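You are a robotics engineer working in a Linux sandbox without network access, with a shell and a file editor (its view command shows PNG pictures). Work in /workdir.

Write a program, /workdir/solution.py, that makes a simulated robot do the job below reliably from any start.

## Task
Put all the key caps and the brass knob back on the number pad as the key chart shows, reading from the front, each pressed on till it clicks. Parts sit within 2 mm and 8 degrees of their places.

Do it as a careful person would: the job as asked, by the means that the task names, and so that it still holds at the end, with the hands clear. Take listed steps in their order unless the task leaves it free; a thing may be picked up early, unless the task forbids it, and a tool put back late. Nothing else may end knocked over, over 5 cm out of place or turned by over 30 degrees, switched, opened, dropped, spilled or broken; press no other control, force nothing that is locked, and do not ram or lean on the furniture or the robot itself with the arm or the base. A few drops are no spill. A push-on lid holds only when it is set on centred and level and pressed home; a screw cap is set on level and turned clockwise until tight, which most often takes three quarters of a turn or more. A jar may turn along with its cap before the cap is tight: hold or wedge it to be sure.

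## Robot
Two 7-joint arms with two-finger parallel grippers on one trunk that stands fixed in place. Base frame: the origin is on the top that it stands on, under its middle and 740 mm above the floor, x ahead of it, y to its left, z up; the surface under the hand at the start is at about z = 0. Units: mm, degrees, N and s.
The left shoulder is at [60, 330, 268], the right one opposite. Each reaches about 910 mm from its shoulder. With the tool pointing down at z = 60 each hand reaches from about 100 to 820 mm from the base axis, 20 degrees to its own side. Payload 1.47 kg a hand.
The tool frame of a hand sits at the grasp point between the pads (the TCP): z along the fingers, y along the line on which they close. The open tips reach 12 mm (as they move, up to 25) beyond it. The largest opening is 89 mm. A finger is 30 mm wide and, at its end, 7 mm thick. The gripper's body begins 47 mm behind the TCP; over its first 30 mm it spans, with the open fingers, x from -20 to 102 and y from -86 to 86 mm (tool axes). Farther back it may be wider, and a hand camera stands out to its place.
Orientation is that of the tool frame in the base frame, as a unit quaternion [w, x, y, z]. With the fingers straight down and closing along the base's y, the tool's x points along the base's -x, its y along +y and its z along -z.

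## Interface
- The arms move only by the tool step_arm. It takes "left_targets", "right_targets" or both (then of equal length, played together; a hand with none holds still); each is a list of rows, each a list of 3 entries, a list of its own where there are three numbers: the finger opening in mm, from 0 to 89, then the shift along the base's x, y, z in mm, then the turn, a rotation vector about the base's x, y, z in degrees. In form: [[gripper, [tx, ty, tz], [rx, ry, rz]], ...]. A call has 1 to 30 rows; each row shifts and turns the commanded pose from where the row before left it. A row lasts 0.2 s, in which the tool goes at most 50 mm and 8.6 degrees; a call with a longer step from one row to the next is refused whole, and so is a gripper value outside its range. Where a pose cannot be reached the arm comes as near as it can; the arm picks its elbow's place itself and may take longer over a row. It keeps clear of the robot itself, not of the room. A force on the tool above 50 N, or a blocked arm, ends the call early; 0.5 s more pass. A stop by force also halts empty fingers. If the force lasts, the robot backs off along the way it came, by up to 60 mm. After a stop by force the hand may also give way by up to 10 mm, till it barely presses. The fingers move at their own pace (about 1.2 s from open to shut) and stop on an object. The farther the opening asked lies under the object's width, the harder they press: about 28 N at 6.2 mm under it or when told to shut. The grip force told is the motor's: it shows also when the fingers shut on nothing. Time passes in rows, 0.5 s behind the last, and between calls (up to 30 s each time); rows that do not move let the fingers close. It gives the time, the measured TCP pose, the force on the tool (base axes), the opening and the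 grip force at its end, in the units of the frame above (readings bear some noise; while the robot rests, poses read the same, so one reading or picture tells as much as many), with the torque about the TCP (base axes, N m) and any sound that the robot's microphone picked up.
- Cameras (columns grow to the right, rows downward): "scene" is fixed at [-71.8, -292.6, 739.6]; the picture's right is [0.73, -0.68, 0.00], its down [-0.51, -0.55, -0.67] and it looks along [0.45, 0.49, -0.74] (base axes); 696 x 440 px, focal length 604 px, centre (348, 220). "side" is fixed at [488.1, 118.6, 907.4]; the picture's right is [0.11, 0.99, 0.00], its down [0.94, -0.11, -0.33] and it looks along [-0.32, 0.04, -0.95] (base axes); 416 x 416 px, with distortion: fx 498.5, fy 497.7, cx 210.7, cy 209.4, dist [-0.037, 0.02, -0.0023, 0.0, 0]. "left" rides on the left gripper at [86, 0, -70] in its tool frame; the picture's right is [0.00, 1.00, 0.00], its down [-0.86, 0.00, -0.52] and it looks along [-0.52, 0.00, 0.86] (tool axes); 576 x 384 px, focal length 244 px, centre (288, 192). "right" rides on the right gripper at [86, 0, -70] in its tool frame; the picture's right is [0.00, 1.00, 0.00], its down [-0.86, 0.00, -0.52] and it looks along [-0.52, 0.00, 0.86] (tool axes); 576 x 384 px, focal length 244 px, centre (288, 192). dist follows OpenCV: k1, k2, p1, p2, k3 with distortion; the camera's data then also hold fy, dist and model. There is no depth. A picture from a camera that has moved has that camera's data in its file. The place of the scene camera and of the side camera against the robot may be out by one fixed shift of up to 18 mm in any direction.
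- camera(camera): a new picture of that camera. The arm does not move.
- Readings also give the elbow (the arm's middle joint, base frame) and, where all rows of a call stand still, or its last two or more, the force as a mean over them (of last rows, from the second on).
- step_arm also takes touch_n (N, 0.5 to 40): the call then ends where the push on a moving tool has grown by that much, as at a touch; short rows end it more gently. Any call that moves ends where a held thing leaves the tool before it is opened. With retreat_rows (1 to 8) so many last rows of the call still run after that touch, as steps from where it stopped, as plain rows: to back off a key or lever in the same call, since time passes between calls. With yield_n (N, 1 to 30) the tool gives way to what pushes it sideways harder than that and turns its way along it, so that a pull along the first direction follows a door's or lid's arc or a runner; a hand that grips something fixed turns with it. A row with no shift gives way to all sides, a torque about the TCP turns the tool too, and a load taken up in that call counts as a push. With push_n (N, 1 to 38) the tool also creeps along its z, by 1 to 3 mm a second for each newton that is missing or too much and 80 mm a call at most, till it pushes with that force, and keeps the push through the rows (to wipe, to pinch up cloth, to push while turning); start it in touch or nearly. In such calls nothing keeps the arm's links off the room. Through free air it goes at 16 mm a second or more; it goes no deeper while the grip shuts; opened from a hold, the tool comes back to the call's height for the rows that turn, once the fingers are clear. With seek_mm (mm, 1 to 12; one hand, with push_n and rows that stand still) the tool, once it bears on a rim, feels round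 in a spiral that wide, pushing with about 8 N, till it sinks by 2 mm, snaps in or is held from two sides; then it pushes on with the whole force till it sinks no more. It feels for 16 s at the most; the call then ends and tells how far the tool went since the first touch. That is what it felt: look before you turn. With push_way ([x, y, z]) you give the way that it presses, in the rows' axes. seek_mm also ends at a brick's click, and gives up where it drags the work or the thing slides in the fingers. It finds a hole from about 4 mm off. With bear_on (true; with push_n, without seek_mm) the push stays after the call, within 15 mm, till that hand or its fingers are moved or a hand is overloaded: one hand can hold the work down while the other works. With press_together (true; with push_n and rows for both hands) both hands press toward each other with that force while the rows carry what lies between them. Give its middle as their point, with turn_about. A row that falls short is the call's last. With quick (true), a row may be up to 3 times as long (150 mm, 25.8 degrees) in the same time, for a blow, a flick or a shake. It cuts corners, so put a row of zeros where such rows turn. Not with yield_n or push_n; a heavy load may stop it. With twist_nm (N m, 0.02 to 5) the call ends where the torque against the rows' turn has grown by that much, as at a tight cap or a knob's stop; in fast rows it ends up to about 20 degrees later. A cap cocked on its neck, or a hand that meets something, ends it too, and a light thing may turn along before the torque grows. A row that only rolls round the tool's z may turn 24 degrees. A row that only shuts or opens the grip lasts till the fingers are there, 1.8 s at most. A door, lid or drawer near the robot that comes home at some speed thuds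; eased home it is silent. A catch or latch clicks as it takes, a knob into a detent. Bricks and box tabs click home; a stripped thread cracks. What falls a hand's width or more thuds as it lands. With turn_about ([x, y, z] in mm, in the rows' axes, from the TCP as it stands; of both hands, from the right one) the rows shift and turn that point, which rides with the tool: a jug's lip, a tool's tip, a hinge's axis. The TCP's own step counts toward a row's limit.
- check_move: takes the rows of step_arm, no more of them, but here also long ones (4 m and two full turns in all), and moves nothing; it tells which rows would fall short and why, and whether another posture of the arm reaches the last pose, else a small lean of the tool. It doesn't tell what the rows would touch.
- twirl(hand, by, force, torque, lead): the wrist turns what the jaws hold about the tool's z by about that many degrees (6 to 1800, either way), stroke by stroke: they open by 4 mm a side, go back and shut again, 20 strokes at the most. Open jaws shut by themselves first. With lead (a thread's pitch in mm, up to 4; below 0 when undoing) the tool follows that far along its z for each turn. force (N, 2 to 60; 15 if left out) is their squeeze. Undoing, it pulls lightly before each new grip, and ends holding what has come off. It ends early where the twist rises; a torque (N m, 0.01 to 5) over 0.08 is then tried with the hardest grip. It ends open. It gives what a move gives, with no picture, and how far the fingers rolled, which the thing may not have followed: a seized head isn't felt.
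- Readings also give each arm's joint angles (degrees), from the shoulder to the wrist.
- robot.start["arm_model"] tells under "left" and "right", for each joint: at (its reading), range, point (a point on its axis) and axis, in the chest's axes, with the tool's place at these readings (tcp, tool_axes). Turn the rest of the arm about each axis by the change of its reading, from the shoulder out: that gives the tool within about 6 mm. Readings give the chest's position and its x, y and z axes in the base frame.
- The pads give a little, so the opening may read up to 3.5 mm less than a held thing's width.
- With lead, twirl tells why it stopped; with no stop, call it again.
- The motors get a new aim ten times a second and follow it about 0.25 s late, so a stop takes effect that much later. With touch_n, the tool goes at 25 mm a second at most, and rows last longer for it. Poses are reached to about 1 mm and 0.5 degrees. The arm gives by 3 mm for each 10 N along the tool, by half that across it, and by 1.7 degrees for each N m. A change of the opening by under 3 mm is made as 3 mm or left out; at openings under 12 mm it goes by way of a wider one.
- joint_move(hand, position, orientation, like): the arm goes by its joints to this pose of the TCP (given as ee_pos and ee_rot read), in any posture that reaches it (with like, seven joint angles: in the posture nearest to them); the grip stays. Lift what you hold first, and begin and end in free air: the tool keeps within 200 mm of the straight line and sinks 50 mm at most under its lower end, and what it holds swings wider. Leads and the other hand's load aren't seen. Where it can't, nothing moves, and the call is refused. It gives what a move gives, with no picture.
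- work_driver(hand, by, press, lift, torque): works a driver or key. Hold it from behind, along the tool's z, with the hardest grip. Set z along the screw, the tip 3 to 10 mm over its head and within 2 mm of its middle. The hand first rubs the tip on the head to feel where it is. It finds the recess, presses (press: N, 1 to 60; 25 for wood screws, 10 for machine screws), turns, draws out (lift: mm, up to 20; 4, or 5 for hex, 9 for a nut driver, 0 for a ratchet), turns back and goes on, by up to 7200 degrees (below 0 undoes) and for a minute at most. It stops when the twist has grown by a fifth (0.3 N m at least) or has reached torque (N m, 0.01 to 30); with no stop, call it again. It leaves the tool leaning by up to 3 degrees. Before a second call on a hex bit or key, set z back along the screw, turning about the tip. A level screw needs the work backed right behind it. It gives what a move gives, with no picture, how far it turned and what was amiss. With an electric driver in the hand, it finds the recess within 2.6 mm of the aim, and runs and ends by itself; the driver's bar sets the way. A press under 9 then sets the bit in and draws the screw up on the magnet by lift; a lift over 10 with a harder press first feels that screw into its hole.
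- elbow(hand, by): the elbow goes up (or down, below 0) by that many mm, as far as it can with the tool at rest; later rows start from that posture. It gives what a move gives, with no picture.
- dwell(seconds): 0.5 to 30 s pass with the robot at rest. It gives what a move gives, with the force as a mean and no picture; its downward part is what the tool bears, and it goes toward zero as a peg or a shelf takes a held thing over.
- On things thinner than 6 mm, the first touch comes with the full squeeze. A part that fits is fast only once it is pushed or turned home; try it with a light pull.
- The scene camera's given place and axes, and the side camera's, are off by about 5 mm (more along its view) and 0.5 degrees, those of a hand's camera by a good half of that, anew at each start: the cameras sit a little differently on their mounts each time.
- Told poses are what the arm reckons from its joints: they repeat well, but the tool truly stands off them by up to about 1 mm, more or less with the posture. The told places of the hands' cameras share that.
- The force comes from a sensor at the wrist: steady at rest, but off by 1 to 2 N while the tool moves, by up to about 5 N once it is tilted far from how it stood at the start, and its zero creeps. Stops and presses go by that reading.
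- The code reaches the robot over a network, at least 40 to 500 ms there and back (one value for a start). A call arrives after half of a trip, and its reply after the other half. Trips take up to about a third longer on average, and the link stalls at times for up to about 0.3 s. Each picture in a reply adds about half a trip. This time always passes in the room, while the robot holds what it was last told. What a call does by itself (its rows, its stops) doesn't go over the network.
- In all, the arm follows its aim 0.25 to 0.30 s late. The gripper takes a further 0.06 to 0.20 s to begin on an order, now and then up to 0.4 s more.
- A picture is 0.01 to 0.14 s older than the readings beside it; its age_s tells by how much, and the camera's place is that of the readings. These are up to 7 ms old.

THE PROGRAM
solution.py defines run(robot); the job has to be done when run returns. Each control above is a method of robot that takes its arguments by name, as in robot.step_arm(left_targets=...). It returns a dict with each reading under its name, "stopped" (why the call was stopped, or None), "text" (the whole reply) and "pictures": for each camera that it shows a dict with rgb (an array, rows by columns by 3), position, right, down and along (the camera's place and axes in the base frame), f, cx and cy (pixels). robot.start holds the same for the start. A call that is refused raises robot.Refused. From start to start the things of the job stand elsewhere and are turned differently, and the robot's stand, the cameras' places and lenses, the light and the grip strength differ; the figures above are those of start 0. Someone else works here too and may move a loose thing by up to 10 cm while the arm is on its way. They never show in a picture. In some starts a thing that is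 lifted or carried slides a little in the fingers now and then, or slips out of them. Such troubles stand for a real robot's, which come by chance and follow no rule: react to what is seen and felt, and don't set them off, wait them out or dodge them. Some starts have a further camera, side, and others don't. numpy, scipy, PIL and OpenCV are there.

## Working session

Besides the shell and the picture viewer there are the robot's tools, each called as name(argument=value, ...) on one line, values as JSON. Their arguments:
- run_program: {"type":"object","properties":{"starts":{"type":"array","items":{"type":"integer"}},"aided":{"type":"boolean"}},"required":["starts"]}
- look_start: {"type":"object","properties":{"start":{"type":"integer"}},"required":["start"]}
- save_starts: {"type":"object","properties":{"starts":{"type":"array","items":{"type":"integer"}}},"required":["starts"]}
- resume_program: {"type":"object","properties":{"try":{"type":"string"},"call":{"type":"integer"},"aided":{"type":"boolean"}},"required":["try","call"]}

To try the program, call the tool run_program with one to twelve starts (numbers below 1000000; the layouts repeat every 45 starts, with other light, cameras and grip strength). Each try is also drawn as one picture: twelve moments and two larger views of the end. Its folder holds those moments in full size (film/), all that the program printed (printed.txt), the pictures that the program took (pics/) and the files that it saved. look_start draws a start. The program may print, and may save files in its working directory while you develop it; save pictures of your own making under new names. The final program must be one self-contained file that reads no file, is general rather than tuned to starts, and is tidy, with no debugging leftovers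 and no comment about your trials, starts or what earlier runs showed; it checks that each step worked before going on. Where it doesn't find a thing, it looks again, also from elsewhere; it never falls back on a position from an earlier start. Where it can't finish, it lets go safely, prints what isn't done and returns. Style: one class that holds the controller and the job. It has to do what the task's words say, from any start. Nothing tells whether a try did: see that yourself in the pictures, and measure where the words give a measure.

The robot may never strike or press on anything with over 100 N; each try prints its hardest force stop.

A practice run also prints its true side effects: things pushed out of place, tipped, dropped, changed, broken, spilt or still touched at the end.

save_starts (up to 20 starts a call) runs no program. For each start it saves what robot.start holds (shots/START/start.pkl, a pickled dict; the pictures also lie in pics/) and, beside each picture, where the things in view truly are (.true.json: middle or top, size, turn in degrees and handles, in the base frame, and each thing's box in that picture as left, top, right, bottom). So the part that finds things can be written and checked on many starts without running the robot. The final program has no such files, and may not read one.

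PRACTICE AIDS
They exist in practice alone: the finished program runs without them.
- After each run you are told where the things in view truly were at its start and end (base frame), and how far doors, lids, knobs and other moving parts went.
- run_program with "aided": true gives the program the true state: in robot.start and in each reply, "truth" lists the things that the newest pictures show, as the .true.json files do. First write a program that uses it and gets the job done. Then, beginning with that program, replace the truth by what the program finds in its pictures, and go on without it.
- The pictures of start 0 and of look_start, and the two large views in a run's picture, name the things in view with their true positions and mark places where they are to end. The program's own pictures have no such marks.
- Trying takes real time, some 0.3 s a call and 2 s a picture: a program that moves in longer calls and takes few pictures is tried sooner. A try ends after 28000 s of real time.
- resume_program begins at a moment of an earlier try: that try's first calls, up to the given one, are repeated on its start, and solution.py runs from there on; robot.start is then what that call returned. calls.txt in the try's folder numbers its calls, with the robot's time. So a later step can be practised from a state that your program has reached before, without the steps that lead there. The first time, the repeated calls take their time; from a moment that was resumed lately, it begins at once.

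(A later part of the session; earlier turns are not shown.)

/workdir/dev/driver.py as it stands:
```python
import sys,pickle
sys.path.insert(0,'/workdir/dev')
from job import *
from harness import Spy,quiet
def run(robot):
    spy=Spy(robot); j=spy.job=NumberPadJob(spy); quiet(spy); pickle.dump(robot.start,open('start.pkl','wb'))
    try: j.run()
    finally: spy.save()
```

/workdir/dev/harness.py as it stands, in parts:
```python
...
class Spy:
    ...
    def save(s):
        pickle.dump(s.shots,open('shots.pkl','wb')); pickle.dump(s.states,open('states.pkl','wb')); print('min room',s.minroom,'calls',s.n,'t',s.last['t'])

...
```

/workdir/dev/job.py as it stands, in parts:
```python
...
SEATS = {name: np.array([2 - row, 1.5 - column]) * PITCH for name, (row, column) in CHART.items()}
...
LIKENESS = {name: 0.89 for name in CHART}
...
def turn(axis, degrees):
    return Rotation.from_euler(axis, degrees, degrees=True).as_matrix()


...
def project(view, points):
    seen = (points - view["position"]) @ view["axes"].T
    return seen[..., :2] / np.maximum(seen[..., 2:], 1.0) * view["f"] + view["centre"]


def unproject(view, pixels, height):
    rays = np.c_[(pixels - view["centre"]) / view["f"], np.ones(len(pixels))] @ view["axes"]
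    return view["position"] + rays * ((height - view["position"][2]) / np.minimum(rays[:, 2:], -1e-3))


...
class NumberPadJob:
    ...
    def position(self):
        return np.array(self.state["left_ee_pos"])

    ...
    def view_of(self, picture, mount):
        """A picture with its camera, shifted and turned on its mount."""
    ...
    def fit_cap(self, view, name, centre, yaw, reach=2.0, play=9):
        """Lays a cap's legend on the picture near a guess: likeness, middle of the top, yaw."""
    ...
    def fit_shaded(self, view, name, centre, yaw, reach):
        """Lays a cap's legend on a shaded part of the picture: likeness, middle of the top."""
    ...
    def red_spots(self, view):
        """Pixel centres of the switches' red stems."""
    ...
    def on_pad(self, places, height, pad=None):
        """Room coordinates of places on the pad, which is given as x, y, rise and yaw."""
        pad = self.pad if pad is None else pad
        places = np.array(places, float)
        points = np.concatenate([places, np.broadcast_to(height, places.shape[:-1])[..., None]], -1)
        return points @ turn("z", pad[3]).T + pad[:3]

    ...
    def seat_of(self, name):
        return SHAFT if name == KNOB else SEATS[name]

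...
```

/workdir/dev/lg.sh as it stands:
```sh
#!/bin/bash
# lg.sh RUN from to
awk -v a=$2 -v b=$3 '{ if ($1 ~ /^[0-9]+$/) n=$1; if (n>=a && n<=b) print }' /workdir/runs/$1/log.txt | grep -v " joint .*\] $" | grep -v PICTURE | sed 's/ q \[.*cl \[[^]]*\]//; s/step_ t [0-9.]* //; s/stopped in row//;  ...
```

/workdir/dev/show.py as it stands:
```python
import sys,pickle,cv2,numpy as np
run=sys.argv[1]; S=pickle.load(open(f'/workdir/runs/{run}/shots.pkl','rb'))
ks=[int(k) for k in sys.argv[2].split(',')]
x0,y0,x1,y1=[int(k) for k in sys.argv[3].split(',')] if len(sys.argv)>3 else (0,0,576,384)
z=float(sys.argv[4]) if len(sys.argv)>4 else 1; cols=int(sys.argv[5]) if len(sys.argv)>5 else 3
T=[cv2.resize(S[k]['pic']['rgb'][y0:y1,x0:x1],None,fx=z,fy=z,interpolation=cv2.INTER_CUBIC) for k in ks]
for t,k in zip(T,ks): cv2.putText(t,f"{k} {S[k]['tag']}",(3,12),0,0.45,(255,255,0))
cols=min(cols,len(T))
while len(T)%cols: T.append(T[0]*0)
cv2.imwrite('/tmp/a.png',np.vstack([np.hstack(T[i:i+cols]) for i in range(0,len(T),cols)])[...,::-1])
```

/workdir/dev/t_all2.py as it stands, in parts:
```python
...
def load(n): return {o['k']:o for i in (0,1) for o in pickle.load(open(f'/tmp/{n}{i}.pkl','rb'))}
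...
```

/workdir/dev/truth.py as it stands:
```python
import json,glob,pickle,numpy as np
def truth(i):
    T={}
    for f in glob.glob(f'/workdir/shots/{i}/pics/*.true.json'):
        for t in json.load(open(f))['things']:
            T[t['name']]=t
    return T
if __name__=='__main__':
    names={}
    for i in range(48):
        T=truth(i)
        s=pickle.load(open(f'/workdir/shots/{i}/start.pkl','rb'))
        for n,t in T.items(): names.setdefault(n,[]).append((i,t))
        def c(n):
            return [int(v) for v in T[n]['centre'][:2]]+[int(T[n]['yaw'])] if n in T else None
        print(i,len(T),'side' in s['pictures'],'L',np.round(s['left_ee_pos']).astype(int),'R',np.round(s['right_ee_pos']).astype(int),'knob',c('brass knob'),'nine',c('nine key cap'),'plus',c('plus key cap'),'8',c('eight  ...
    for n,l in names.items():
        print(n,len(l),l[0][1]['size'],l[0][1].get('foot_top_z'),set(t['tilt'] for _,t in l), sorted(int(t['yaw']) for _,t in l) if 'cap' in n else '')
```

View /tmp/a.png

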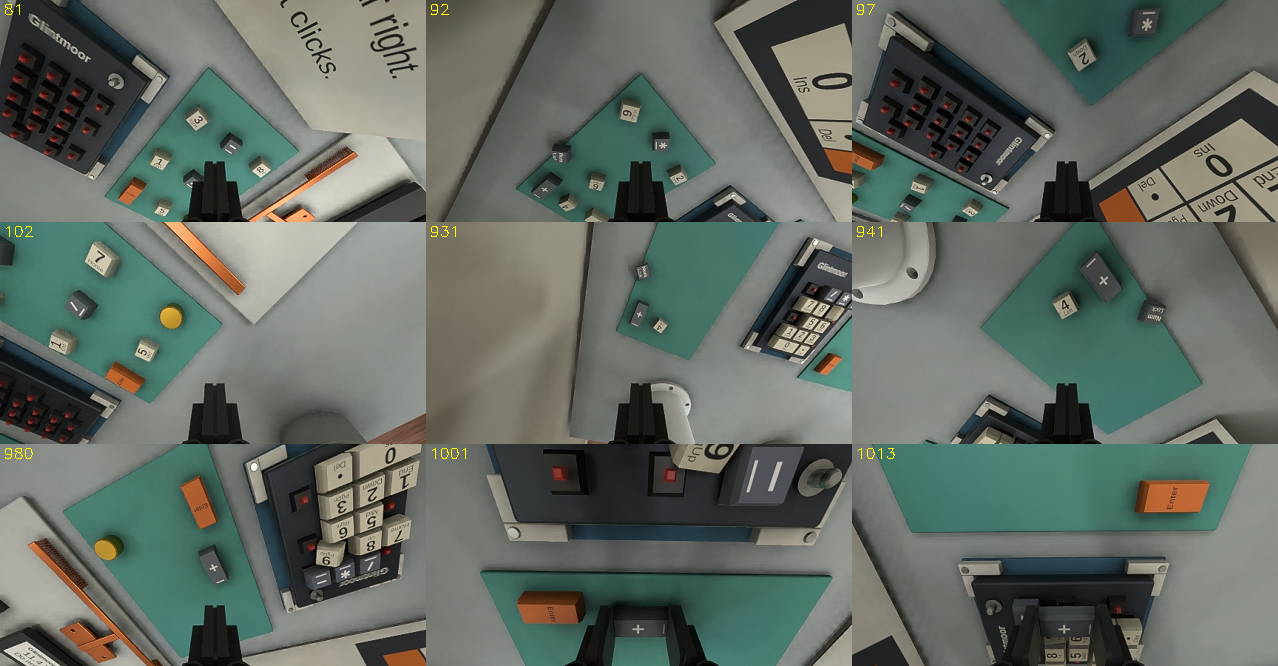

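```bash
cd /workdir/runs; grep -h -B2 "shut on nothing" 03[1-4]*/log.txt | grep -v "^--" | sed 's/ q \[.*//' | cut -c1-110 | awk 'NR%3!=2' | head -40; grep -h "   top" 032_start101/log.txt | awk '{print $6}' | tr '\n' ' '
```

```text
900 step_ t 1841.9 [196.6, 371.4, 34.8] F [0.6, -0.7, -1.4] op 24.8 0.1
plus: the fingers shut on nothing
924 step_ t 1327.9 [353.6, 218.9, 60.5] F [0.4, -0.4, -0.1] op 26.7 0.1
nine: the fingers shut on nothing
725 step_ t 1103.5 [220.3, 520.6, 33.3] F [0.2, 0.1, -1.2] op 30.4 0.1
plus: the fingers shut on nothing
564 step_ t 1060.9 [320.3, 551.7, 35.6] F [0.1, 0.6, -0.9] op 10.8 0.0
divide: the fingers shut on nothing
880 step_ t 1830.0 [330.5, 164.3, 62.8] F [-0.3, -0.2, -0.8] op 10.8 0.0
three: the fingers shut on nothing
17.2 17.2 17.2 17.2 17.2 17.2 17.2 17.2 17.2 17.2 17.2 17.2 17.2 17.2 17.2 17.2 17.2 20.1 
```

```bash
cd /workdir; cp dev/driver.py solution.py; python dev/lint.py
```

```text
undefined attrs set() unused {'run'}
undefined set() unused {'run', 'PITCH'}
lines 1547 long [989, 1095, 1241]
```

run_program(starts=[1003], aided=true)

```text
start 1003: the program ran to its end; ended at 1809 s after 1094 calls; force stops 0; side effects: none; picture: runs/036_start1003/film.png
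truly, at the start (base frame, mm): brass knob middle [257.0, 2.0, 12.0], turned 94.0 degrees; lock key cap middle [281.0, 446.0, 10.0], turned -146.0 degrees; divide key cap middle [320.0, 52.0, 10.0], turned -92.0 degrees; times key cap middle [368.0, 379.0, 10.0], turned -134.0 degrees; minus key cap middle [386.0, 56.0, 10.0], turned -81.0 degrees; seven key cap middle [323.0, 6.0, 10.0], turned -176.0 degrees; eight key cap middle [389.0, 11.0, 10.0], turned 4.0 degrees; nine key cap middle [370.0, 426.0, 10.0], turned 30.0 degrees; plus key cap middle [226.0, 432.0, 10.0], turned -94.0 degrees; four key cap middle [221.0, 397.0, 10.0], turned 74.0 degrees; five key cap middle [254.0, 48.0, 10.0], turned -76.0 degrees; six key cap middle [277.0, 393.0, 10.0], turned 116.0 degrees; one key cap middle [317.0, 98.0, 10.0], turned -78.0 degrees; two key cap middle [352.0, 331.0, 10.0], turned -102.0 degrees; three key cap middle [383.0, 102.0, 10.0], turned -98.0 degrees; enter key cap middle [251.0, 94.0, 10.0], turned -86.0 degrees
truly, at the end (base frame, mm): brass knob middle [366.0, 174.0, 30.0], turned 127.0 degrees; lock key cap middle [335.0, 229.0, 31.0], turned -83.0 degrees; divide key cap middle [337.0, 210.0, 31.0], turned -86.0 degrees; times key cap middle [338.0, 191.0, 31.0], turned -84.0 degrees; minus key cap middle [339.0, 172.0, 31.0], turned -86.0 degrees; seven key cap middle [316.0, 228.0, 31.0], turned -85.0 degrees; eight key cap middle [318.0, 209.0, 31.0], turned -86.0 degrees; nine key cap middle [319.0, 190.0, 31.0], turned -84.0 degrees; plus key cap middle [310.0, 170.0, 31.0], turned -86.0 degrees; four key cap middle [297.0, 227.0, 31.0], turned -86.0 degrees; five key cap middle [299.0, 208.0, 31.0], turned -86.0 degrees; six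 key cap middle [300.0, 189.0, 31.0], turned -87.0 degrees; one key cap middle [278.0, 225.0, 31.0], turned -86.0 degrees; two key cap middle [279.0, 206.0, 31.0], turned -86.0 degrees; three key cap middle [281.0, 187.0, 31.0], turned -88.0 degrees; enter key cap middle [272.0, 168.0, 31.0], turned -85.0 degrees
[840] lock: it did not stay on its stem
[1094] All the key caps and the knob are on the pad, and each has clicked.
min room 1 calls 1094 t 1808.8
```

```bash
cd /workdir; cp dev/solution_v8.py solution.py; cd dev; ./lg.sh 036_start1003 822 841 2>/dev/null | cut -c1-130 || cat lg.sh; python - <<'E'
import pickle,numpy as np
S=pickle.load(open('/workdir/runs/036_start1003/shots.pkl','rb'))
for k,s in enumerate(S):
    if 790<s['n']<850: print(k,s['n'],s['tag'],[(t['centre'],t['tilt'],t['yaw']) for t in s['truth'] if t['name'].startswith('lock')],s['state']['left_ee_pos'])
E
grep -n "cl \[ *[0-5] " ../runs/036_start1003/log.txt | cut -c1-170 | head -5
```

```text
822 [297.6, 87.2, 44.9] F [0.2, 0.6, 0.1] op 0.0 22.3 
823 [297.7, 87.2, 44.8] F [0.2, 0.5, 0.0] op 24.8 0.1 
824 [297.7, 87.3, 34.3] F [0.1, 0.2, 0.0] op 24.8 0.1 
825 [297.7, 87.2, 34.3] F [0.2, 0.3, 0.0] op 17.3 23.6 
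   top 15.94 depth 6.62 opening 17.3 [ 0.1  0.2 18.4]
   held 0.91 [ 0.1 -0.2]
827 [298.2, 87.4, 105.5] F [0.4, 0.4, 0.0] op 17.3 23.1 
831 [300.5, 164.1, 80.0] F [0.7, 0.7, 0.5] op 17.3 22.8 
   pad 14 [ 0.35  0.19 -0.84 -0.02] 0.22
   held 0.91 [ 0.1 -0.1]
833 [334.7, 230.3, 80.0] F [0.2, 0.4, 0.0] op 17.3 23.1 
834 [335.2, 229.6, 67.0] F [0.3, 0.6, 0.1] op 17.3 23.1 
835 [335.4, 229.8, 62.4] F [0.4, 0.4, 0.5] op 17.3 22.8 [' 10 : touch']
   sunk [ 0.4 -0.   2.6] 62.4
   held 0.92 [-0.7 -0.2]
837 [335.4, 229.8, 62.3] F [0.3, 0.5, 0.2] op 23.1 0.0 
838 [335.0, 230.0, 76.2] F [0.2, 0.8, 0.2] op 23.1 0.1 
839 [336.3, 205.1, 75.6] F [0.4, 0.9, 0.1] op 0.0 20.9 
   sits lock 0.62 [5.  4.4] -7.8
lock: it did not stay on its stem
841 [336.0, 204.8, 104.9] F [0.1, 0.3, -0.1] op 0.0 20.7 
124 803 examine lock [([298.0, 86.0, 10.0], 0, 4.0)] [305.9, 91.1, 104.9]
125 807 examine lock [([298.0, 86.0, 10.0], 0, 4.0)] [294.9, 94.7, 104.7]
126 813 examine lock [([298.0, 86.0, 10.0], 0, 4.0)] [297.4, 79.1, 105.0]
127 815 examine lock [([298.0, 86.0, 10.0], 0, 4.0)] [302.7, 80.0, 105.0]
128 819 grasp lock [([298.0, 86.0, 10.0], 0, 4.0)] [297.5, 87.1, 86.1]
129 826 set_on lock [([298.0, 86.0, 10.0], 0, 4.0)] [297.7, 87.2, 34.3]
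130 832 set_on lock [([301.0, 163.0, 56.0], 0, -86.0)] [300.5, 164.1, 80.0]
131 836 lower_onto_stem lock [([336.0, 229.0, 38.0], 0, -86.0)] [335.4, 229.8, 62.4]
132 840 skew_on_stem lock [] [336.3, 205.1, 75.6]
133 844 examine lock [] [344.6, 204.2, 105.2]
134 847 examine lock [] [336.6, 213.0, 105.0]
270:230 step_ t 355.7 [274.9, 393.1, 44.6] F [-0.1, 0.2, 0.4] op 0.0 19.9 q [  57   14  -84  150 -149  -31 -116]  cl [ 3 85 25 19] 
271:231 step_ t 358.2 [275.6, 393.3, 40.2] F [-0.2, 0.3, 0.8] op 0.0 22.0 q [  54   15  -81  150 -148  -30 -118]  cl [ 1 85 26 15] ['stopped in row 9 (left hand): touch']
272:232 step_ t 359.1 [275.2, 393.6, 44.7] F [-0.1, 0.5, 0.3] op 0.0 20.8 q [  57   14  -84  150 -150  -31 -116]  cl [ 2 85 25 19] 
273:233 step_ t 360.9 [274.9, 393.6, 44.5] F [-0.2, 0.3, 0.0] op 24.8 0.1 q [  56   15  -83  150 -149  -31 -116]  cl [ 3 85 25 19] 
274:234 step_ t 363.8 [275.3, 393.4, 33.8] F [-0.3, 0.5, 0.4] op 24.8 0.1 q [  50   16  -77  151 -146  -29 -120]  cl [ 1 85 28  8] 
```

```bash
cd /workdir/dev; python show.py 036_start1003 130,131,132,133,134,135 200,100,376,270 2.2 3; grep -n "lock " ../runs/036_start1003/log.txt | grep -v PICT | cut -c1-150 | tail -9; python - <<'E'
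import pickle,numpy as np
S=pickle.load(open('/workdir/runs/036_start1003/shots.pkl','rb'))
for k in range(131,140):
    s=S[k]; print(k,s['n'],s['tag'],[(t['centre'],t['tilt'],t['yaw']) for t in s['truth'] if t['name'].startswith('lock')],s['pad'].round(1), len(s['truth']))
print(S[131]['seated'])
E
```

```text
1011:   sits lock 0.62 [5.  4.4] -7.8
1044:   lock sought [336. 205.] 0.4 ([303.9, 271.3, 5.4], [-0.01, -0.01, -1.0]) False
1045:   lock hold [ 83. -20. 304. 271.  30.  25.  18.  45.] 4.17
1086:   lock sought [307.  88.] 0.38 ([306.3, 89.1, 11.9], [0.09, -1.0, -0.05]) False
1087:   lock hold [ 95. -10. 307.  85.  36.  25.  18.  45.] 1.64
1126:   lock sought [307.  88.] 0.44 ([306.9, 95.9, 8.9], [-0.0, 0.01, 1.0]) True
1127:   lock grip (90, 0) 0.09
1161:   sits lock 0.97 [0.  0.2] 3.4
1302:   sits lock 0.96 [-0.4 -0.1] 3.8
131 836 lower_onto_stem lock [([336.0, 229.0, 38.0], 0, -86.0)] [2.987e+02 1.992e+02 1.000e-01 3.700e+00] 16
132 840 skew_on_stem lock [] [2.987e+02 1.992e+02 1.000e-01 3.700e+00] 0
133 844 examine lock [] [2.987e+02 1.992e+02 1.000e-01 3.700e+00] 0
134 847 examine lock [] [2.987e+02 1.992e+02 1.000e-01 3.700e+00] 0
135 850 examine lock [] [2.987e+02 1.992e+02 1.000e-01 3.700e+00] 0
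136 856 examine lock [] [2.987e+02 1.992e+02 1.000e-01 3.700e+00] 0
137 858 examine lock [] [2.987e+02 1.992e+02 1.000e-01 3.700e+00] 0
138 861 examine lock [] [2.987e+02 1.992e+02 1.000e-01 3.700e+00] 0
139 865 examine lock [] [2.987e+02 1.992e+02 1.000e-01 3.700e+00] 0
{'zero', 'divide', 'three', 'times', 'six', 'nine', 'enter', 'minus', 'plus', 'eight', 'seven', 'two', 'knob', 'five', 'one', 'dot'}
```

View /tmp/a.png

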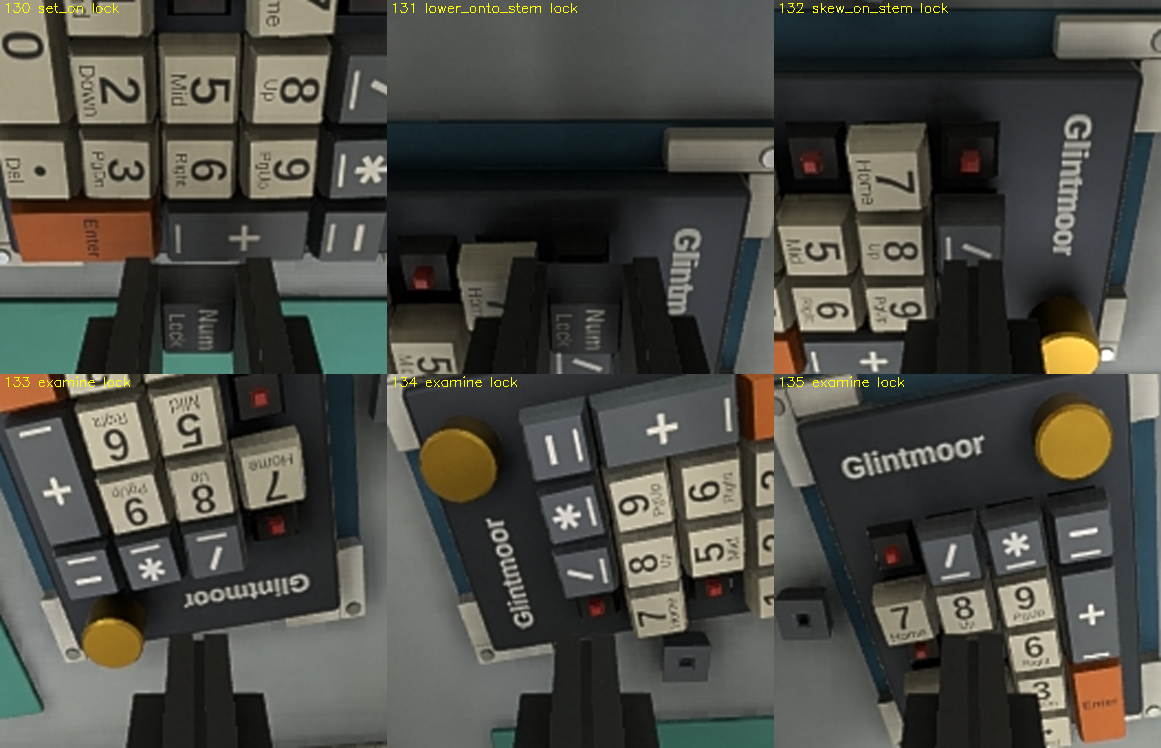

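```bash
cd /workdir/runs; for b in 030 031 032 033 034 036; do echo $b $(ls -d ${b}* | wc -l) $(cat ${b}*/log.txt | grep -c "   sunk") $(grep -h "did not stay" ${b}*/log.txt | cut -d: -f1 | tr '\n' ' '); done; grep -B12 "did not stay" 03[1-4]*/log.txt | grep "sunk\|held\|sits\|stay" | sed 's/log.txt//' | cut -c1-90; cat ../dev/exp_miss.py | head -30; ls | grep -v "^03\|^029\|^028" | tr '\n' ' ' | cut -c1-900
```

```text
030 8 71
031 12 264 lock nine
032 12 252
033 10 91
034 8 178 nine seven
036 1 21 lock
031_start50/-   sunk [1.  0.3 3. ] 61.9
031_start50/-   held 0.88 [-0.1 -0.1]
031_start50/-   sits lock 0.53 [-2.7  3.4] -4.3
031_start50/:lock: it did not stay on its stem
031_start69/-   held 0.95 [ 0.3 -0. ]
031_start69/-   sunk [-0.1 -0.1  3.7] 62.6
031_start69/-   held 0.94 [ 0.  -0.2]
031_start69/-   sits nine 0.51 [-5.  -2.4] -12.0
031_start69/:nine: it did not stay on its stem
034_start142/-   held 0.93 [ 0.8 -0.2]
034_start142/-   sunk [-0.2  0.1  3.5] 62.6
034_start142/-   held 0.92 [-0.8  0.3]
034_start142/-   sits nine 0.36 [ 0.5 -0.9] 12.0
034_start142/:nine: it did not stay on its stem
034_start160/-   held 0.91 [-0.7 -0.4]
034_start160/-   sunk [ 0.3 -0.4  3.2] 62.4
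034_start160/-   held 0.92 [0.6 0.3]
034_start160/-   sits seven 0.51 [-2.7 -2. ] 1.4
034_start160/:seven: it did not stay on its stem
import sys
sys.path.insert(0,'/workdir/dev')
import job
from job import *
from harness import Spy
import t_det
from truth import truth
def run(robot):
    i,j,S=t_det.load('013_start30')
    spy=Spy(robot); spy.job=j; j.robot=spy; j.state=robot.start; j.aim,j.aim_rot=j.position,j.rotation; j.grip=0
    j.seated=set(['five','eight','two','four','six','enter','zero','minus'])
    for k,t in truth(30).items():
        n='knob' if 'knob' in k else k.split()[0]
        if n not in j.seated: j.loose[n]=(0.95,np.r_[t['centre'][:2],19 if n=='knob' else 16],0 if n=='knob' else t['yaw'])
    def txt(): return [x for x in j.state['text'].split('\n') if not x.startswith(('left_','right_','chest','t:','left joints','right joints'))]
    try:
        for name,err in [('knob',(0,0)),('lock',(2.2,0)),('seven',(0,2.5)),('one',(0,3.5)),('times',(2.8,0))]:
            job.GRIP_DEPTH=8 if name=='knob' else 2.8
            cost,quarter,offset=j.choose_grip(name); print(name,round(cost,2),quarter,offset,'call',spy.n)
            spy.tag='pick '+name; beyond=j.pick(name,quarter,offset); spy.tag='set '+name
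            yaw=j.pad[3]-90+90*quarter; stops=j.pad_stops(name,yaw)
            j.travel(stops[0],facing(yaw),j.plan(facing(yaw),*stops)[1]); j.slide(stops[1])
            view=j.look(); pad=j.measure_pad(view); held=j.held_place(view,name,quarter,offset,beyond)
            if name=='knob': held=np.array([0,0,beyond])
            rot=facing(pad[3]-90+90*quarter); h=15 if name==KNOB else 12
            landing=j.on_pad(j.seat_of(name)+err,STEM_TOP+h,pad)-rot@held
            j.slide(np.r_[landing[:2],80],rot); j.slide(landing+4*UP,touch_n=4)
            j.slide(j.aim-16*UP,step=0.7,touch_n=2); print('  sunk',np.round(j.position-landing,2),j.state['left_wrist_force'],txt())
            if name=='knob':
                j.slide(rest=6,push_n=22,seek_mm=3); print('  seek',np.round(j.position-landing,2),j.state['left_wrist_force'],txt())
002_start1 005_start0 006_start1 007_start0 008_start0 009_start0 010_start13 010_start3 010_start30 011_start11 011_start20 011_start22 011_start35 011_start4 012_start30 013_start30 014_start30 015_start30 016_start30 017_start30 018_start30 019_start30 020_start30 021_start30 022_start30 023_start3 023_start30 024_start3 025_start14 025_start2 025_start20 025_start35 025_start5 025_start7 026_start14 026_start46 026_start5 026_start51 026_start53 026_start54 026_start55 026_start57 026_start60 026_start61 027_start35 027_start55 027_start57 
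```

```bash
cd /workdir/dev; python - <<'E'
import pickle,numpy as np,cv2,re,glob
from job import *
np.set_printoptions(suppress=True,precision=1)
T=[]
for r,n in (('031_start50','lock'),('031_start69','nine'),('034_start142','nine'),('034_start160','seven')):
    S=pickle.load(open(f'/workdir/runs/{r}/shots.pkl','rb'))
    k=next(k for k,s in enumerate(S) if s['tag'].endswith(n) and s['tag'].startswith('skew'))
    for s in S[k-2:k+2]:
        print(r,s['tag'],[((np.array(t['centre'])-s['pad'][:3])@turn('z',s['pad'][3])-np.r_[SEATS[n],0],t['tilt']) for t in s['truth'] or [] if t['name'].startswith(n)],s['state']['left_opening'])
    T.append(np.vstack([cv2.resize(s['pic']['rgb'][135:275,218:358],None,fx=2,fy=2,interpolation=cv2.INTER_CUBIC) for s in S[k-1:k+1]]))
cv2.imwrite('/tmp/a.png',np.hstack(T)[...,::-1])
first=[];hem=[]
for f in glob.glob('/workdir/runs/03[1-46]*/log.txt'):
    cur=[]
    for l in open(f):
        if l.startswith('   sunk'): cur.append(list(map(float,re.findall(r'-?\d+\.\d*',l))))
        if l.startswith('   sits') and cur:
            (hem if cur[-1][2]>0 else first).append((l.split()[1],len(cur),cur[-1][2])); cur=[]
        if ' grip ' in l: cur=[]
from collections import Counter
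print(Counter((n=='knob',c) for n,c,z in first)); print(Counter(n for n,c,z in hem),np.percentile([z for n,c,z in hem],[5,25,50,75,95]))
E
```

```text
031_start50 lower_onto_stem lock [(array([ 2. , -1.5, 38. ]), 0)] 17.2
031_start50 lower_onto_stem lock [(array([ 1. , -1.5, 38. ]), 0)] 17.2
031_start50 skew_on_stem lock [(array([ 8.2,  1. , 30. ]), 43)] 0.0
031_start50 seek lock [(array([ 8.2,  1. , 30. ]), 43)] 0.0
031_start69 set_on nine [(array([-19.4, -26.8,  57.1]), 1)] 17.1
031_start69 lower_onto_stem nine [(array([-0.7, -1.3, 39.1]), 1)] 17.1
031_start69 skew_on_stem nine [(array([-0.8,  7.7, 31.1]), 44)] 0.0
031_start69 seek nine [(array([-0.8,  7.7, 31.1]), 44)] 0.0
034_start142 set_on nine [(array([-19.4, -24.8,  55.7]), 0)] 17.2
034_start142 lower_onto_stem nine [(array([-0.2, -1.1, 38.7]), 0)] 17.2
034_start142 skew_on_stem nine [(array([-0.4, -7.1, 30.7]), 45)] 0.0
034_start142 examine nine [(array([-0.4, -7.1, 30.7]), 45)] 0.0
034_start160 set_on seven [(array([-19.5, -64.2,  55.8]), 0)] 17.2
034_start160 lower_onto_stem seven [(array([ 1.1, -0.8, 38.8]), 0)] 17.2
034_start160 skew_on_stem seven [(array([-17.2,  66. ,  12.8]), 93)] 0.0
034_start160 examine seven [(array([-17.2,  66. ,  12.8]), 93)] 0.0
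Counter({(False, 1): 230, (True, 1): 37, (False, 2): 6, (True, 2): 1})
Counter({'nine': 36, 'eight': 35, 'seven': 34, 'three': 34, 'one': 33, 'enter': 33, 'two': 32, 'plus': 32, 'minus': 18, 'times': 15, 'five': 13, 'divide': 12, 'six': 9, 'lock': 8, 'dot': 8, 'four': 7, 'zero': 2}) [2.1 2.7 3.  3.2 3.8]
```

View /tmp/a.png

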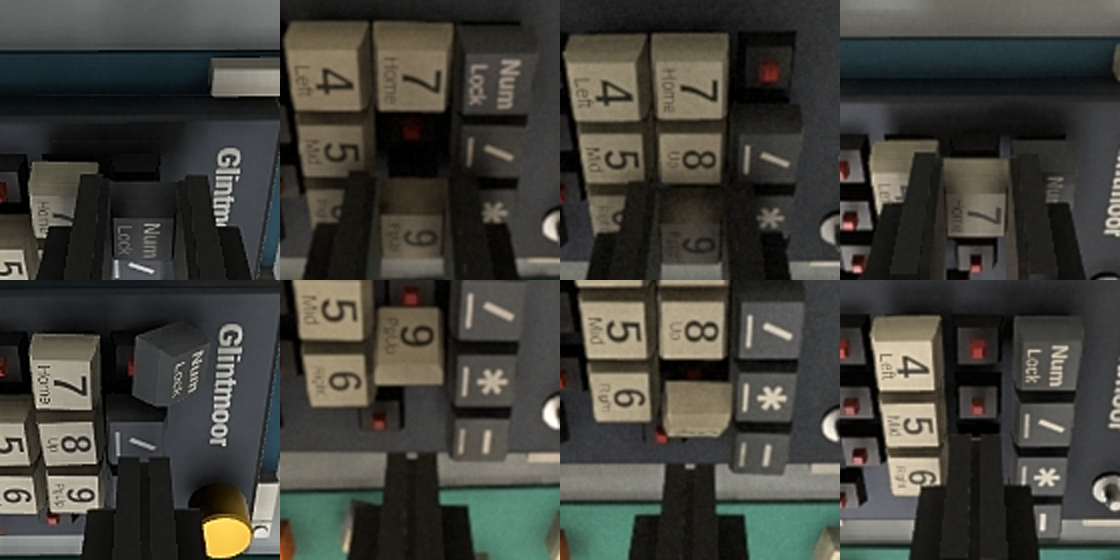

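```bash
cd /workdir/dev; cat > t_held.py <<'E'
import numpy as np,re,glob,sys
np.set_printoptions(suppress=True,precision=2,linewidth=160)
R=[]
for f in sorted(glob.glob(f'/workdir/runs/{sys.argv[1]}*/log.txt')):
    H=[];K=[]
    for l in open(f):
        v=list(map(float,re.findall(r'-?\d+\.\d*',l)))
        if l.startswith('   top'): H=[];K=[]
        if l.startswith('   held'): H.append(v)
        if l.startswith('   sunk'): K.append(v)
        if l.startswith('   sits') and len(H)>=3 and K:
            R.append((f.split('/')[3],l.split()[1],np.array(H[:3]),K[-1],v)); H=[]
D=np.array([r[2][:,1:] for r in R]); print(len(R))
for i in range(3): print(i,'x',np.percentile(D[:,i,0],[1,5,25,50,75,95,99]),'y',np.percentile(D[:,i,1],[1,5,50,95,99]))
for r in R:
    if np.abs(r[2][1:,1]).max()>0.55: print(r[0],r[1],r[2][:,1],r[2][:,0],r[3][:3],r[4][0])
E
python t_held.py "03[1-46]" | cut -c1-120 | head -44
```

```text
420
0 x [-0.4 -0.3  0.   0.3  0.4  0.7  0.8] y [-0.8 -0.6 -0.   0.6  0.8]
1 x [-0.9  -0.6  -0.2   0.    0.3   0.9   2.65] y [-0.78 -0.5   0.    0.5   0.7 ]
2 x [-1.2 -0.7 -0.2  0.   0.2  0.5  1. ] y [-0.6  -0.4   0.    0.4   0.76]
031_start50 dot [-0.2 -0.3  1. ] [0.87 0.9  0.9 ] [0.3, 0.1, 0.3] 0.94
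031_start50 nine [-0.   1.2 -0.8] [0.95 0.94 0.94] [0.2, 0.2, 1.8] 0.95
031_start50 one [ 0.4 -0.7  0.3] [0.93 0.93 0.93] [0.8, -0.3, 4.3] 0.95
031_start50 three [ 0.5 -0.4  0.7] [0.92 0.93 0.92] [0.7, 0.2, 3.9] 0.95
031_start63 three [ 0.5  0.8 -1.1] [0.95 0.94 0.94] [0.2, 0.4, 2.9] 0.96
031_start63 enter [ 0.5 -0.3  0.7] [0.89 0.86 0.86] [-0.3, -0.1, 2.8] 0.95
031_start64 divide [ 0.5 -0.6  0.4] [0.98 0.96 0.97] [-0.2, 0.1, -0.9] 0.98
031_start64 eight [ 0.5  0.5 -0.6] [0.97 0.95 0.95] [0.2, -0.7, 2.8] 0.97
031_start64 nine [ 0.6  0.9 -1. ] [0.94 0.93 0.94] [-0.6, -0.4, 3.6] 0.96
031_start64 two [ 0.1 -0.3  0.8] [0.94 0.95 0.95] [0.2, -0.2, 3.4] 0.96
031_start64 plus [ 0.4 -0.6  0.4] [0.95 0.91 0.92] [0.3, 0.2, 2.5] 0.98
031_start68 nine [ 0.2 -0.9  1.1] [0.96 0.95 0.97] [0.4, -0.1, 3.2] 0.96
031_start69 dot [-0.3  0.  -0.6] [0.85 0.91 0.91] [0.2, -0.2, -1.0] 0.93
031_start69 two [-0.1  0.7 -0.6] [0.91 0.94 0.94] [0.4, -0.1, 3.7] 0.96
031_start69 enter [ 0.5 -0.4  1. ] [0.67 0.77 0.66] [-0.3, 0.4, 3.4] 0.9
031_start70 times [ 0.2  0.8 -0. ] [0.96 0.96 0.97] [0.1, -0.4, -0.9] 0.97
031_start70 seven [ 0.5 -0.9  0.5] [0.93 0.95 0.96] [-0.0, 0.5, 2.6] 0.96
031_start70 two [ 0.4  0.3 -0.7] [0.94 0.91 0.94] [0.0, 0.4, 3.2] 0.95
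031_start70 three [ 0.2  0.3 -0.6] [0.93 0.91 0.93] [0.2, 0.2, 2.7] 0.94
031_start72 nine [ 0.3  1.3 -0.4] [0.95 0.95 0.94] [-0.1, -0.0, 1.8] 0.97
031_start72 three [-0.2  3.6 -0.7] [0.95 0.87 0.93] [0.1, 0.0, -0.5] 0.96
031_start80 times [ 0.6 -0.5  0.6] [0.97 0.97 0.95] [-0.2, -0.1, -0.8] 0.98
031_start80 eight [ 0.4  0.4 -0.7] [0.93 0.93 0.94] [0.1, -0.1, 2.7] 0.96
031_start80 nine [ 0.2  0.7 -0.2] [0.94 0.93 0.93] [-0.1, -0.3, 3.3] 0.95
031_start80 plus [-0.1 -0.2 -0.6] [0.95 0.94 0.92] [-0.1, -0.6, 3.6] 0.98
031_start81 three [ 0.1  0.1 -0.6] [0.92 0.88 0.92] [0.2, -0.1, 2.8] 0.96
031_start81 plus [-0.2  0.8 -0.3] [0.95 0.92 0.97] [0.3, -0.1, 3.1] 0.98
031_start86 minus [-0.2  0.5  0.7] [0.95 0.9  0.94] [0.0, -0.3, 3.6] 0.98
031_start86 seven [-0.  -0.6  0.5] [0.9  0.91 0.9 ] [0.2, -0.3, 3.2] 0.93
031_start86 three [ 0.1 -0.6  0.4] [0.92 0.9  0.89] [-0.1, -0.3, 2.8] 0.94
032_start101 minus [ 0.4  1.1 -1.2] [0.94 0.91 0.96] [0.7, 0.1, 2.0] 0.98
032_start101 nine [ 0.5 -0.3  0.7] [0.95 0.94 0.96] [-0.0, 0.1, 2.7] 0.95
032_start101 two [ 0.3 -1.3  0.5] [0.94 0.88 0.94] [0.2, 0.0, 2.6] 0.95
032_start101 plus [ 0.   0.6 -0.6] [0.95 0.95 0.96] [0.1, -0.2, 3.0] 0.98
032_start101 enter [ 0.5 -0.1 -0.7] [0.76 0.8  0.82] [0.5, 0.1, 2.9] 0.91
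032_start112 one [ 0.5  0.7 -0.8] [0.94 0.93 0.93] [-0.6, 0.0, 2.7] 0.95
032_start114 seven [-0.5 -0.  -0.7] [0.95 0.96 0.95] [-0.2, 0.1, 3.0] 0.96
032_start114 nine [0.7 1.  0.2] [0.95 0.92 0.94] [0.2, 0.2, 2.0] 0.97
032_start114 plus [ 0.4  2.8 -0.6] [0.89 0.91 0.96] [0.3, 0.2, 0.0] 0.98
032_start117 five [-0.3 -0.   0.7] [0.94 0.94 0.94] [-0.3, -0.4, -1.4] 0.96
```

```bash
cd /workdir/dev; python - <<'E'
import pickle,numpy as np,glob
from scipy.spatial.transform import Rotation as Ro
from collections import defaultdict
np.set_printoptions(suppress=True,precision=2,linewidth=160)
D=defaultdict(list)
for d in sorted(glob.glob('/workdir/runs/032*'))[:6]:
    S=pickle.load(open(d+'/shots.pkl','rb')); last=''
    st=pickle.load(open(d+'/start.pkl','rb'))
    def rel(s,p):
        R=Ro.from_quat(np.roll(s['left_ee_rot'],-1)).as_matrix(); A=np.array([p['right'],p['down'],p['along']])
        return (np.array(p['position'])-s['left_ee_pos'])@R, A@R
    c0,A0=rel(st,st['pictures']['left']); print(c0,A0.round(4).tolist(),st['left_ee_rot'])
    for s in S:
        tag=s['tag'].split()[0]; t=tag+('2' if tag==last=='set_on' else ''); last=tag
        c,A=rel(s['state'],s['pic']); 
        D[t].append(np.r_[c-c0,Ro.from_matrix(A.T@A0).as_rotvec(degrees=True), c+(np.array([0,0,18])-c0)@A0.T@A-(0,0,18)])
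print(S[5]['state']['left_ee_rot'],{k:v for k,v in S[5]['pic'].items() if k!='rgb'})
for t,v in D.items(): print(t,len(v),np.mean(v,0),np.std(v,0))
E
```

```text
[ 85.9   1.1 -69.7] [[-0.0001, 1.0, 0.0013], [-0.8546, 0.0006, -0.5194], [-0.5194, -0.0011, 0.8546]] [0.0, 0.0, 1.0, 0.0]
[ 85.9   0.9 -69.7] [[-0.0002, 1.0, -0.0019], [-0.8551, -0.0012, -0.5185], [-0.5185, 0.0016, 0.8551]] [0.0, 0.0, 1.0, 0.0]
[ 86.     1.07 -70.1 ] [[-0.001, 1.0, -0.0005], [-0.8564, -0.0011, -0.5162], [-0.5162, -0.0, 0.8564]] [0.0, -0.001, 1.0, 0.0]
[ 85.96   1.   -69.77] [[-0.0017, 1.0, -0.0004], [-0.856, -0.0017, -0.5171], [-0.5171, -0.0005, 0.856]] [0.001, 0.0, 1.0, 0.0]
[ 85.9    1.04 -70.1 ] [[-0.002, 1.0, 0.0004], [-0.8564, -0.0015, -0.5164], [-0.5164, -0.0014, 0.8564]] [0.0, 0.0, 1.0, 0.001]
[ 86.06   1.14 -69.97] [[0.0009, 1.0, 0.0014], [-0.8557, 0.0015, -0.5174], [-0.5174, -0.0009, 0.8557]] [0.001, 0.0, 1.0, 0.001]
[-0.001, 0.999, -0.052, -0.001] {'position': array([430.6, 120.7, 219.3]), 'right': array([-0.1 , -0.99, -0.  ]), 'down': array([-0.85,  0.09,  0.52]), 'along': array([-0.52,  0.06, -0.85]), 'f': 244.0, 'cx': 288.0, 'cy': 192.0, 'age_s': 0.099}
find_pad 6 [-0.07 -0.2   0.13 -0.05  0.05  0.    0.01 -0.13  0.22] [0.19 0.14 0.23 0.06 0.1  0.04 0.29 0.07 0.24]
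calibrate 48 [ 0.05 -0.14  0.13 -0.    0.01 -0.03  0.06 -0.09  0.15] [0.19 0.2  0.24 0.11 0.11 0.06 0.24 0.21 0.22]
survey 26 [-0.03 -0.02  0.09 -0.02  0.05 -0.01  0.05  0.03  0.16] [0.26 0.33 0.3  0.08 0.09 0.1  0.29 0.28 0.25]
grasp 115 [-0.   -0.12  0.12 -0.01  0.   -0.02 -0.   -0.08  0.12] [0.21 0.23 0.33 0.09 0.1  0.06 0.25 0.23 0.29]
set_on 110 [ 0.   -0.12  0.12 -0.01  0.01 -0.02  0.01 -0.07  0.14] [0.17 0.17 0.23 0.09 0.09 0.06 0.22 0.17 0.21]
set_on2 108 [ 0.03 -0.13  0.05 -0.01  0.02 -0.02  0.05 -0.09  0.07] [0.22 0.22 0.29 0.09 0.11 0.06 0.26 0.22 0.25]
skew_on_stem 108 [ 0.05 -0.14  0.1  -0.01  0.01 -0.03  0.06 -0.09  0.11] [0.17 0.19 0.23 0.09 0.1  0.06 0.24 0.18 0.19]
lower_onto_stem 88 [-0.06 -0.15  0.1  -0.02  0.01 -0.03 -0.04 -0.08  0.12] [0.16 0.18 0.21 0.09 0.11 0.06 0.23 0.18 0.18]
inspect 7 [-0.06 -0.27  0.12 -0.05 -0.01 -0.03 -0.08 -0.15  0.11] [0.19 0.11 0.21 0.06 0.06 0.06 0.25 0.17 0.2 ]
examine 72 [-0.05 -0.13  0.23 -0.   -0.   -0.   -0.05 -0.13  0.22] [0.19 0.2  0.22 0.08 0.09 0.08 0.19 0.18 0.19]
```

```bash
cd /workdir/dev; grep -n "def measure_pad" job.py; sed -n '/def measure_pad/,/# ------/p' job.py; cat > t_bias.py <<'E'
import pickle,numpy as np,glob,re,sys
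from job import *
np.set_printoptions(suppress=True,precision=2,linewidth=160)
A=[]
for d in sorted(glob.glob(f'/workdir/runs/{sys.argv[1]}*')):
    S=pickle.load(open(d+'/shots.pkl','rb')); rows=[]
    for l in open(d+'/log.txt'):
        v=list(map(float,re.findall(r'-?\d+\.\d*',l)))
        if l.startswith('   top'): H=[]
        if 'PICTURE' in l: s=S[int(l.split()[2])]
        if l.startswith('   sunk'): K=v
        if l.startswith('   held'):
            H.append(v[1:])
            if len(H)==3 and s['tag'].startswith('lower') and np.abs(np.sum(H,0)).max()<1.3:
                n=s['tag'].split()[1]; T={t['name'].split()[0]:np.array(t['centre'][:2]) for t in s['truth'] or []}
                ref=[m for m in s['seated'] if m in T and m in SEATS]
                if n not in T or len(ref)<3: continue
                P=turn('z',s['pad'][3])[:2,:2]; seat=np.mean([T[m]+P@(SEATS[n]-SEATS[m]) for m in ref],0)
                R=Rotation.from_quat(np.roll(s['state']['left_ee_rot'],-1)).as_matrix()[:2,:2]
                rows.append(np.r_[(T[n]-seat)@R,K[:2]@R,np.ravel(H),(T[n]-seat-K[:2])@P])
    if rows: rows=np.array(rows); A.append(rows)
M=np.array([(r[:,:2]-r[:,2:4]).mean(0) for r in A if len(r)>5]); print('per run mean sd',M.std(0),np.mean([len(r) for r in A]))
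A=np.vstack(A); print(len(A),'true',A[:,:2].mean(0),A[:,:2].std(0),'pad axes',A[:,10:].mean(0))
e=A[:,2:4]
for nm,est in (('grasp',e-A[:,6:8]-A[:,4:6]),('1st',e-A[:,6:8]),('2nd',e),('3rd',e+A[:,8:10]),('avg',e+(A[:,8:10]-A[:,6:8])/3)):
    r=A[:,:2]-est; print(nm,'est sd',est.std(0),'err',r.mean(0),np.sqrt(r.var(0)-0.095))
E
python t_bias.py "03[146]"
```

```text
991:    def measure_pad(self, view):
    def measure_pad(self, view):
        """Takes note of where the pad stands now, from the bare stems and the seated caps' legends."""
        sights = []
        spots = self.red_spots(view)
        for name, seat in SEATS.items():
            height = SEATED_TOP if name in self.seated else STEM_MIDDLE
            expected = self.on_pad(seat, height)
            column, row = project(view, expected)
            if not 22 < row < 185:
                continue
            if name in self.seated:
                score, place, _ = self.fit_cap(view, name, expected, self.pad[3] - 90, 5.0, 0)
                if score > LIKENESS[name]:
                    sights.append((seat, height, project(view, place), 1.0))
            elif len(spots):
                gaps = np.linalg.norm(unproject(view, spots, expected[2]) - expected, axis=1)
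                shaded = any(np.linalg.norm(self.seat_of(other) - seat) < 31 for other in self.seated)
                if gaps.min() < 5:
                    sights.append((seat, height, spots[gaps.argmin()], 0.5 if shaded else 1.0))
        if len(sights) < 6:
            raise Setback("the pad is not seen where it was")
        seats, heights, pixels, weights = (np.array(part) for part in zip(*sights))

        def misfit(pad):
            misses = (project(view, self.on_pad(seats, heights, pad)) - pixels) * weights[:, None]
            return np.r_[misses.ravel(), (pad[2] - self.pad[2]) * 0.5]

        fit = least_squares(misfit, self.pad, loss="soft_l1", f_scale=0.4)
        print("   pad", len(sights), np.round(fit.x - self.pad, 2), np.sqrt(np.mean(fit.fun ** 2)).round(2))
        self.pad[[0, 1, 3]] = fit.x[[0, 1, 3]]

    # ---------------------------------------------------------------- searching
per run mean sd [0.22 0.23] 10.714285714285714
225 true [-0.76 -0.  ] [0.6  0.54] pad axes [ 0.39 -0.13]
grasp est sd [0.53 0.46] err [-0.43  0.04] [0.4  0.43]
1st est sd [0.53 0.44] err [-0.65  0.03] [0.46 0.38]
2nd est sd [0.31 0.33] err [-0.7   0.02] [0.47 0.36]
3rd est sd [0.49 0.39] err [-0.69  0.01] [0.44 0.29]
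avg est sd [0.39 0.36] err [-0.68  0.02] [0.39 0.31]
```

```bash
cd /workdir/dev; cat > t_bias2.py <<'E'
import pickle,numpy as np,glob,re,sys,job
from job import *
job.print=lambda *a,**k:0
np.set_printoptions(suppress=True,precision=2,linewidth=160)
A=[]
for d in sorted(glob.glob(f'/workdir/runs/{sys.argv[1]}*')):
    S=pickle.load(open(d+'/shots.pkl','rb'))
    class F: start=pickle.load(open(d+'/start.pkl','rb'))
    j=NumberPadJob(F); st=pickle.load(open(d+'/states.pkl','rb')); j.__dict__.update(pickle.loads(st[max(st)]))
    for s in S:
        tag=s['tag'].split()[0]
        if tag not in('set_on','grasp','skew_on_stem'): continue
        j.pad=s['pad']; v=j.view_of(s['pic'],s['mount']); j.state=s['state']; R=j.rotation
        T={t['name'].split()[0]:t for t in s['truth'] or []}; n=s['tag'].split()[1]
        def add(kind,place,true): A.append((kind,*((true-j.position)@R),*((place-true)@R)[:2],np.degrees(np.arctan2(R[1,0],R[0,0]))))
        if n in T and n in SEATS and tag!='skew_on_stem' and T[n]['tilt']<2:
            true=np.array(T[n]['centre'])+(0,0,6); sc,p=j.fit_shaded(v,n,true,T[n]['yaw'],3)
            if sc>LIKENESS[n]-.05: add(0 if tag=='grasp' else 1 if true[2]<20 else 2,p,true)
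        ref=[m for m in s['seated'] if m in T and m in SEATS]
        if tag=='set_on' and j.position[2]>70 and len(ref)>=3:
            off=np.mean([np.array(T[m]['centre'][:2])-j.on_pad(SEATS[m],0)[:2] for m in ref],0); sp=j.red_spots(v)
            for m in SEATS:
                true=np.r_[j.on_pad(SEATS[m],0)[:2]+off,37 if m in s['seated'] else 26.5]
                if not 22<project(v,true)[1]<185: continue
                if m in s['seated']:
                    sc,p,_=j.fit_cap(v,m,true,j.pad[3]-90,3,0)
                    if sc>LIKENESS[m]: add(3,p,true)
                elif len(sp):
                    P=unproject(v,sp,26.5); p=P[np.linalg.norm(P-true,axis=1).argmin()]
                    if np.linalg.norm(p-true)<3: add(4+any(np.linalg.norm(j.seat_of(o)-SEATS[m])<31 for o in s['seated']),p,true)
    print(d[-6:],j.mount,j.pad[2].round(2))
A=np.array(A); np.save('/tmp/bias.npy',A)
for k,nm in enumerate(['mat','held low','held high','seated','stem','stem shaded']):
    a=A[A[:,0]==k]; y=np.radians(a[:,6]); X=np.c_[np.ones(len(a)),np.cos(y),np.sin(y),(a[:,1]-a[:,1].mean())/50]
    print(nm,len(a),'at',a[:,1:4].mean(0),'x',np.linalg.lstsq(X[:,:3+(k>2)],a[:,4],rcond=None)[0],'y',np.linalg.lstsq(X[:,:3],a[:,5],rcond=None)[0])
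E
python t_bias2.py "03[14]" | tail -14; sed -n '/def calibrate/,/def measure_pad/p' job.py
```

```text
art136 [ 1.37 -2.58 -0.12 -0.11  0.37  0.08] 0.09
art139 [-3.73 -2.3   3.23  0.16 -0.03 -0.01] 0.34
art142 [ 1.67 -4.47 -3.51 -0.16  0.11 -0.02] 0.29
art147 [-1.4  -1.03  6.31  0.19 -0.26 -0.06] 0.04
art149 [-0.61 -2.72  5.33  0.05  0.22 -0.09] -0.01
art156 [-2.11  0.46  2.75 -0.17 -0.02 -0.04] -0.06
art160 [ 0.33  2.06 -3.16  0.19  0.13  0.04] 0.19
art166 [-1.36 -1.39 -0.6  -0.44 -0.07 -0.02] 0.34
mat 341 at [-0.12 -0.17 69.96] x [ 0.4  -0.09  0.07] y [ 0.07 -0.04  0.08]
held low 330 at [-0.43 -0.06 17.91] x [ 0.61 -0.12  0.06] y [ 0.02 -0.08 -0.04]
held high 301 at [-0.43 -0.11 17.84] x [ 0.74 -0.13  0.08] y [ 0.07 -0.09  0.05]
seated 1875 at [47.16  1.15 42.91] x [ 0.11 -0.08  0.01 -0.31] y [ 0.06  0.03 -0.06]
stem 470 at [47.5   2.49 53.49] x [-0.01 -0.16 -0.1  -0.15] y [-0.04  0.03 -0.14]
stem shaded 1205 at [44.28 -2.27 53.43] x [-0.06 -0.11 -0.09  0.02] y [-0.04  0.01 -0.11]
    def calibrate(self):
        """Finds how the camera sits on the hand, from a touch on a stem and views of the stems."""
        seats = np.array(list(SEATS.values()))
        middle = self.on_pad(SEATS["five"], STEM_TOP)
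        sights, rises = [], []
        for yaw in self.pad[3] + np.array([0, 90, 180, 270]):
            high, low = np.r_[middle[:2], 150], np.r_[middle[:2] + 25 * heading(yaw), 72]
            cost, posture = self.plan(facing(yaw), high, low, middle + 24 * UP)
            if cost > 3:
                continue
            self.travel(high, facing(yaw), posture)
            pictures = [self.snapshot()]
            self.slide(low)
            pictures.append(self.snapshot())
            self.approach(middle + 30 * UP)
            rises.append(self.feel_down(12) - tip_reach(0) - STEM_TOP)
            self.rise()
            for picture in pictures:
                view = self.view_of(picture, self.mount)
                spots, pad = self.red_spots(view), self.match_stems(view)
                if pad is not None:
                    stems = self.on_pad(seats, STEM_MIDDLE, pad)
                    gaps = np.linalg.norm(unproject(view, spots, STEM_MIDDLE)[:, None] - stems, axis=2)
                    near = gaps.min(1) < 6
                    sights.append((picture, spots[near], seats[gaps.argmin(1)[near]]))
        if len(rises) < 2 or len(sights) < 3:
            raise Setback("the pad could not be measured")
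        rise = np.median(rises)

        def misfit(guess):
            mount, pad = guess[:6], np.r_[guess[6:8], rise, guess[8]]
            misses = [project(self.view_of(picture, mount), self.on_pad(places, STEM_MIDDLE, pad)) - spots
                      for picture, spots, places in sights]
            return np.r_[np.vstack(misses).ravel(), mount[:3] / 5, mount[3:] * 2]

        fit = least_squares(misfit, np.r_[self.mount, self.pad[[0, 1, 3]]], loss="soft_l1", f_scale=0.5)
        self.mount, self.pad = fit.x[:6], np.r_[fit.x[6:8], rise, fit.x[8]]
        self.read_room()
        for picture, _, _ in sights:
            self.widen_mats(self.view_of(picture, self.mount))
        self.read_tint(self.view_of(sights[0][0], self.mount))
        print("   calib", np.round(fit.x, 2), np.round(rises, 2), np.sqrt(np.mean(fit.fun ** 2)).round(2), [len(s[1]) for s in sights])

    def measure_pad(self, view):
```

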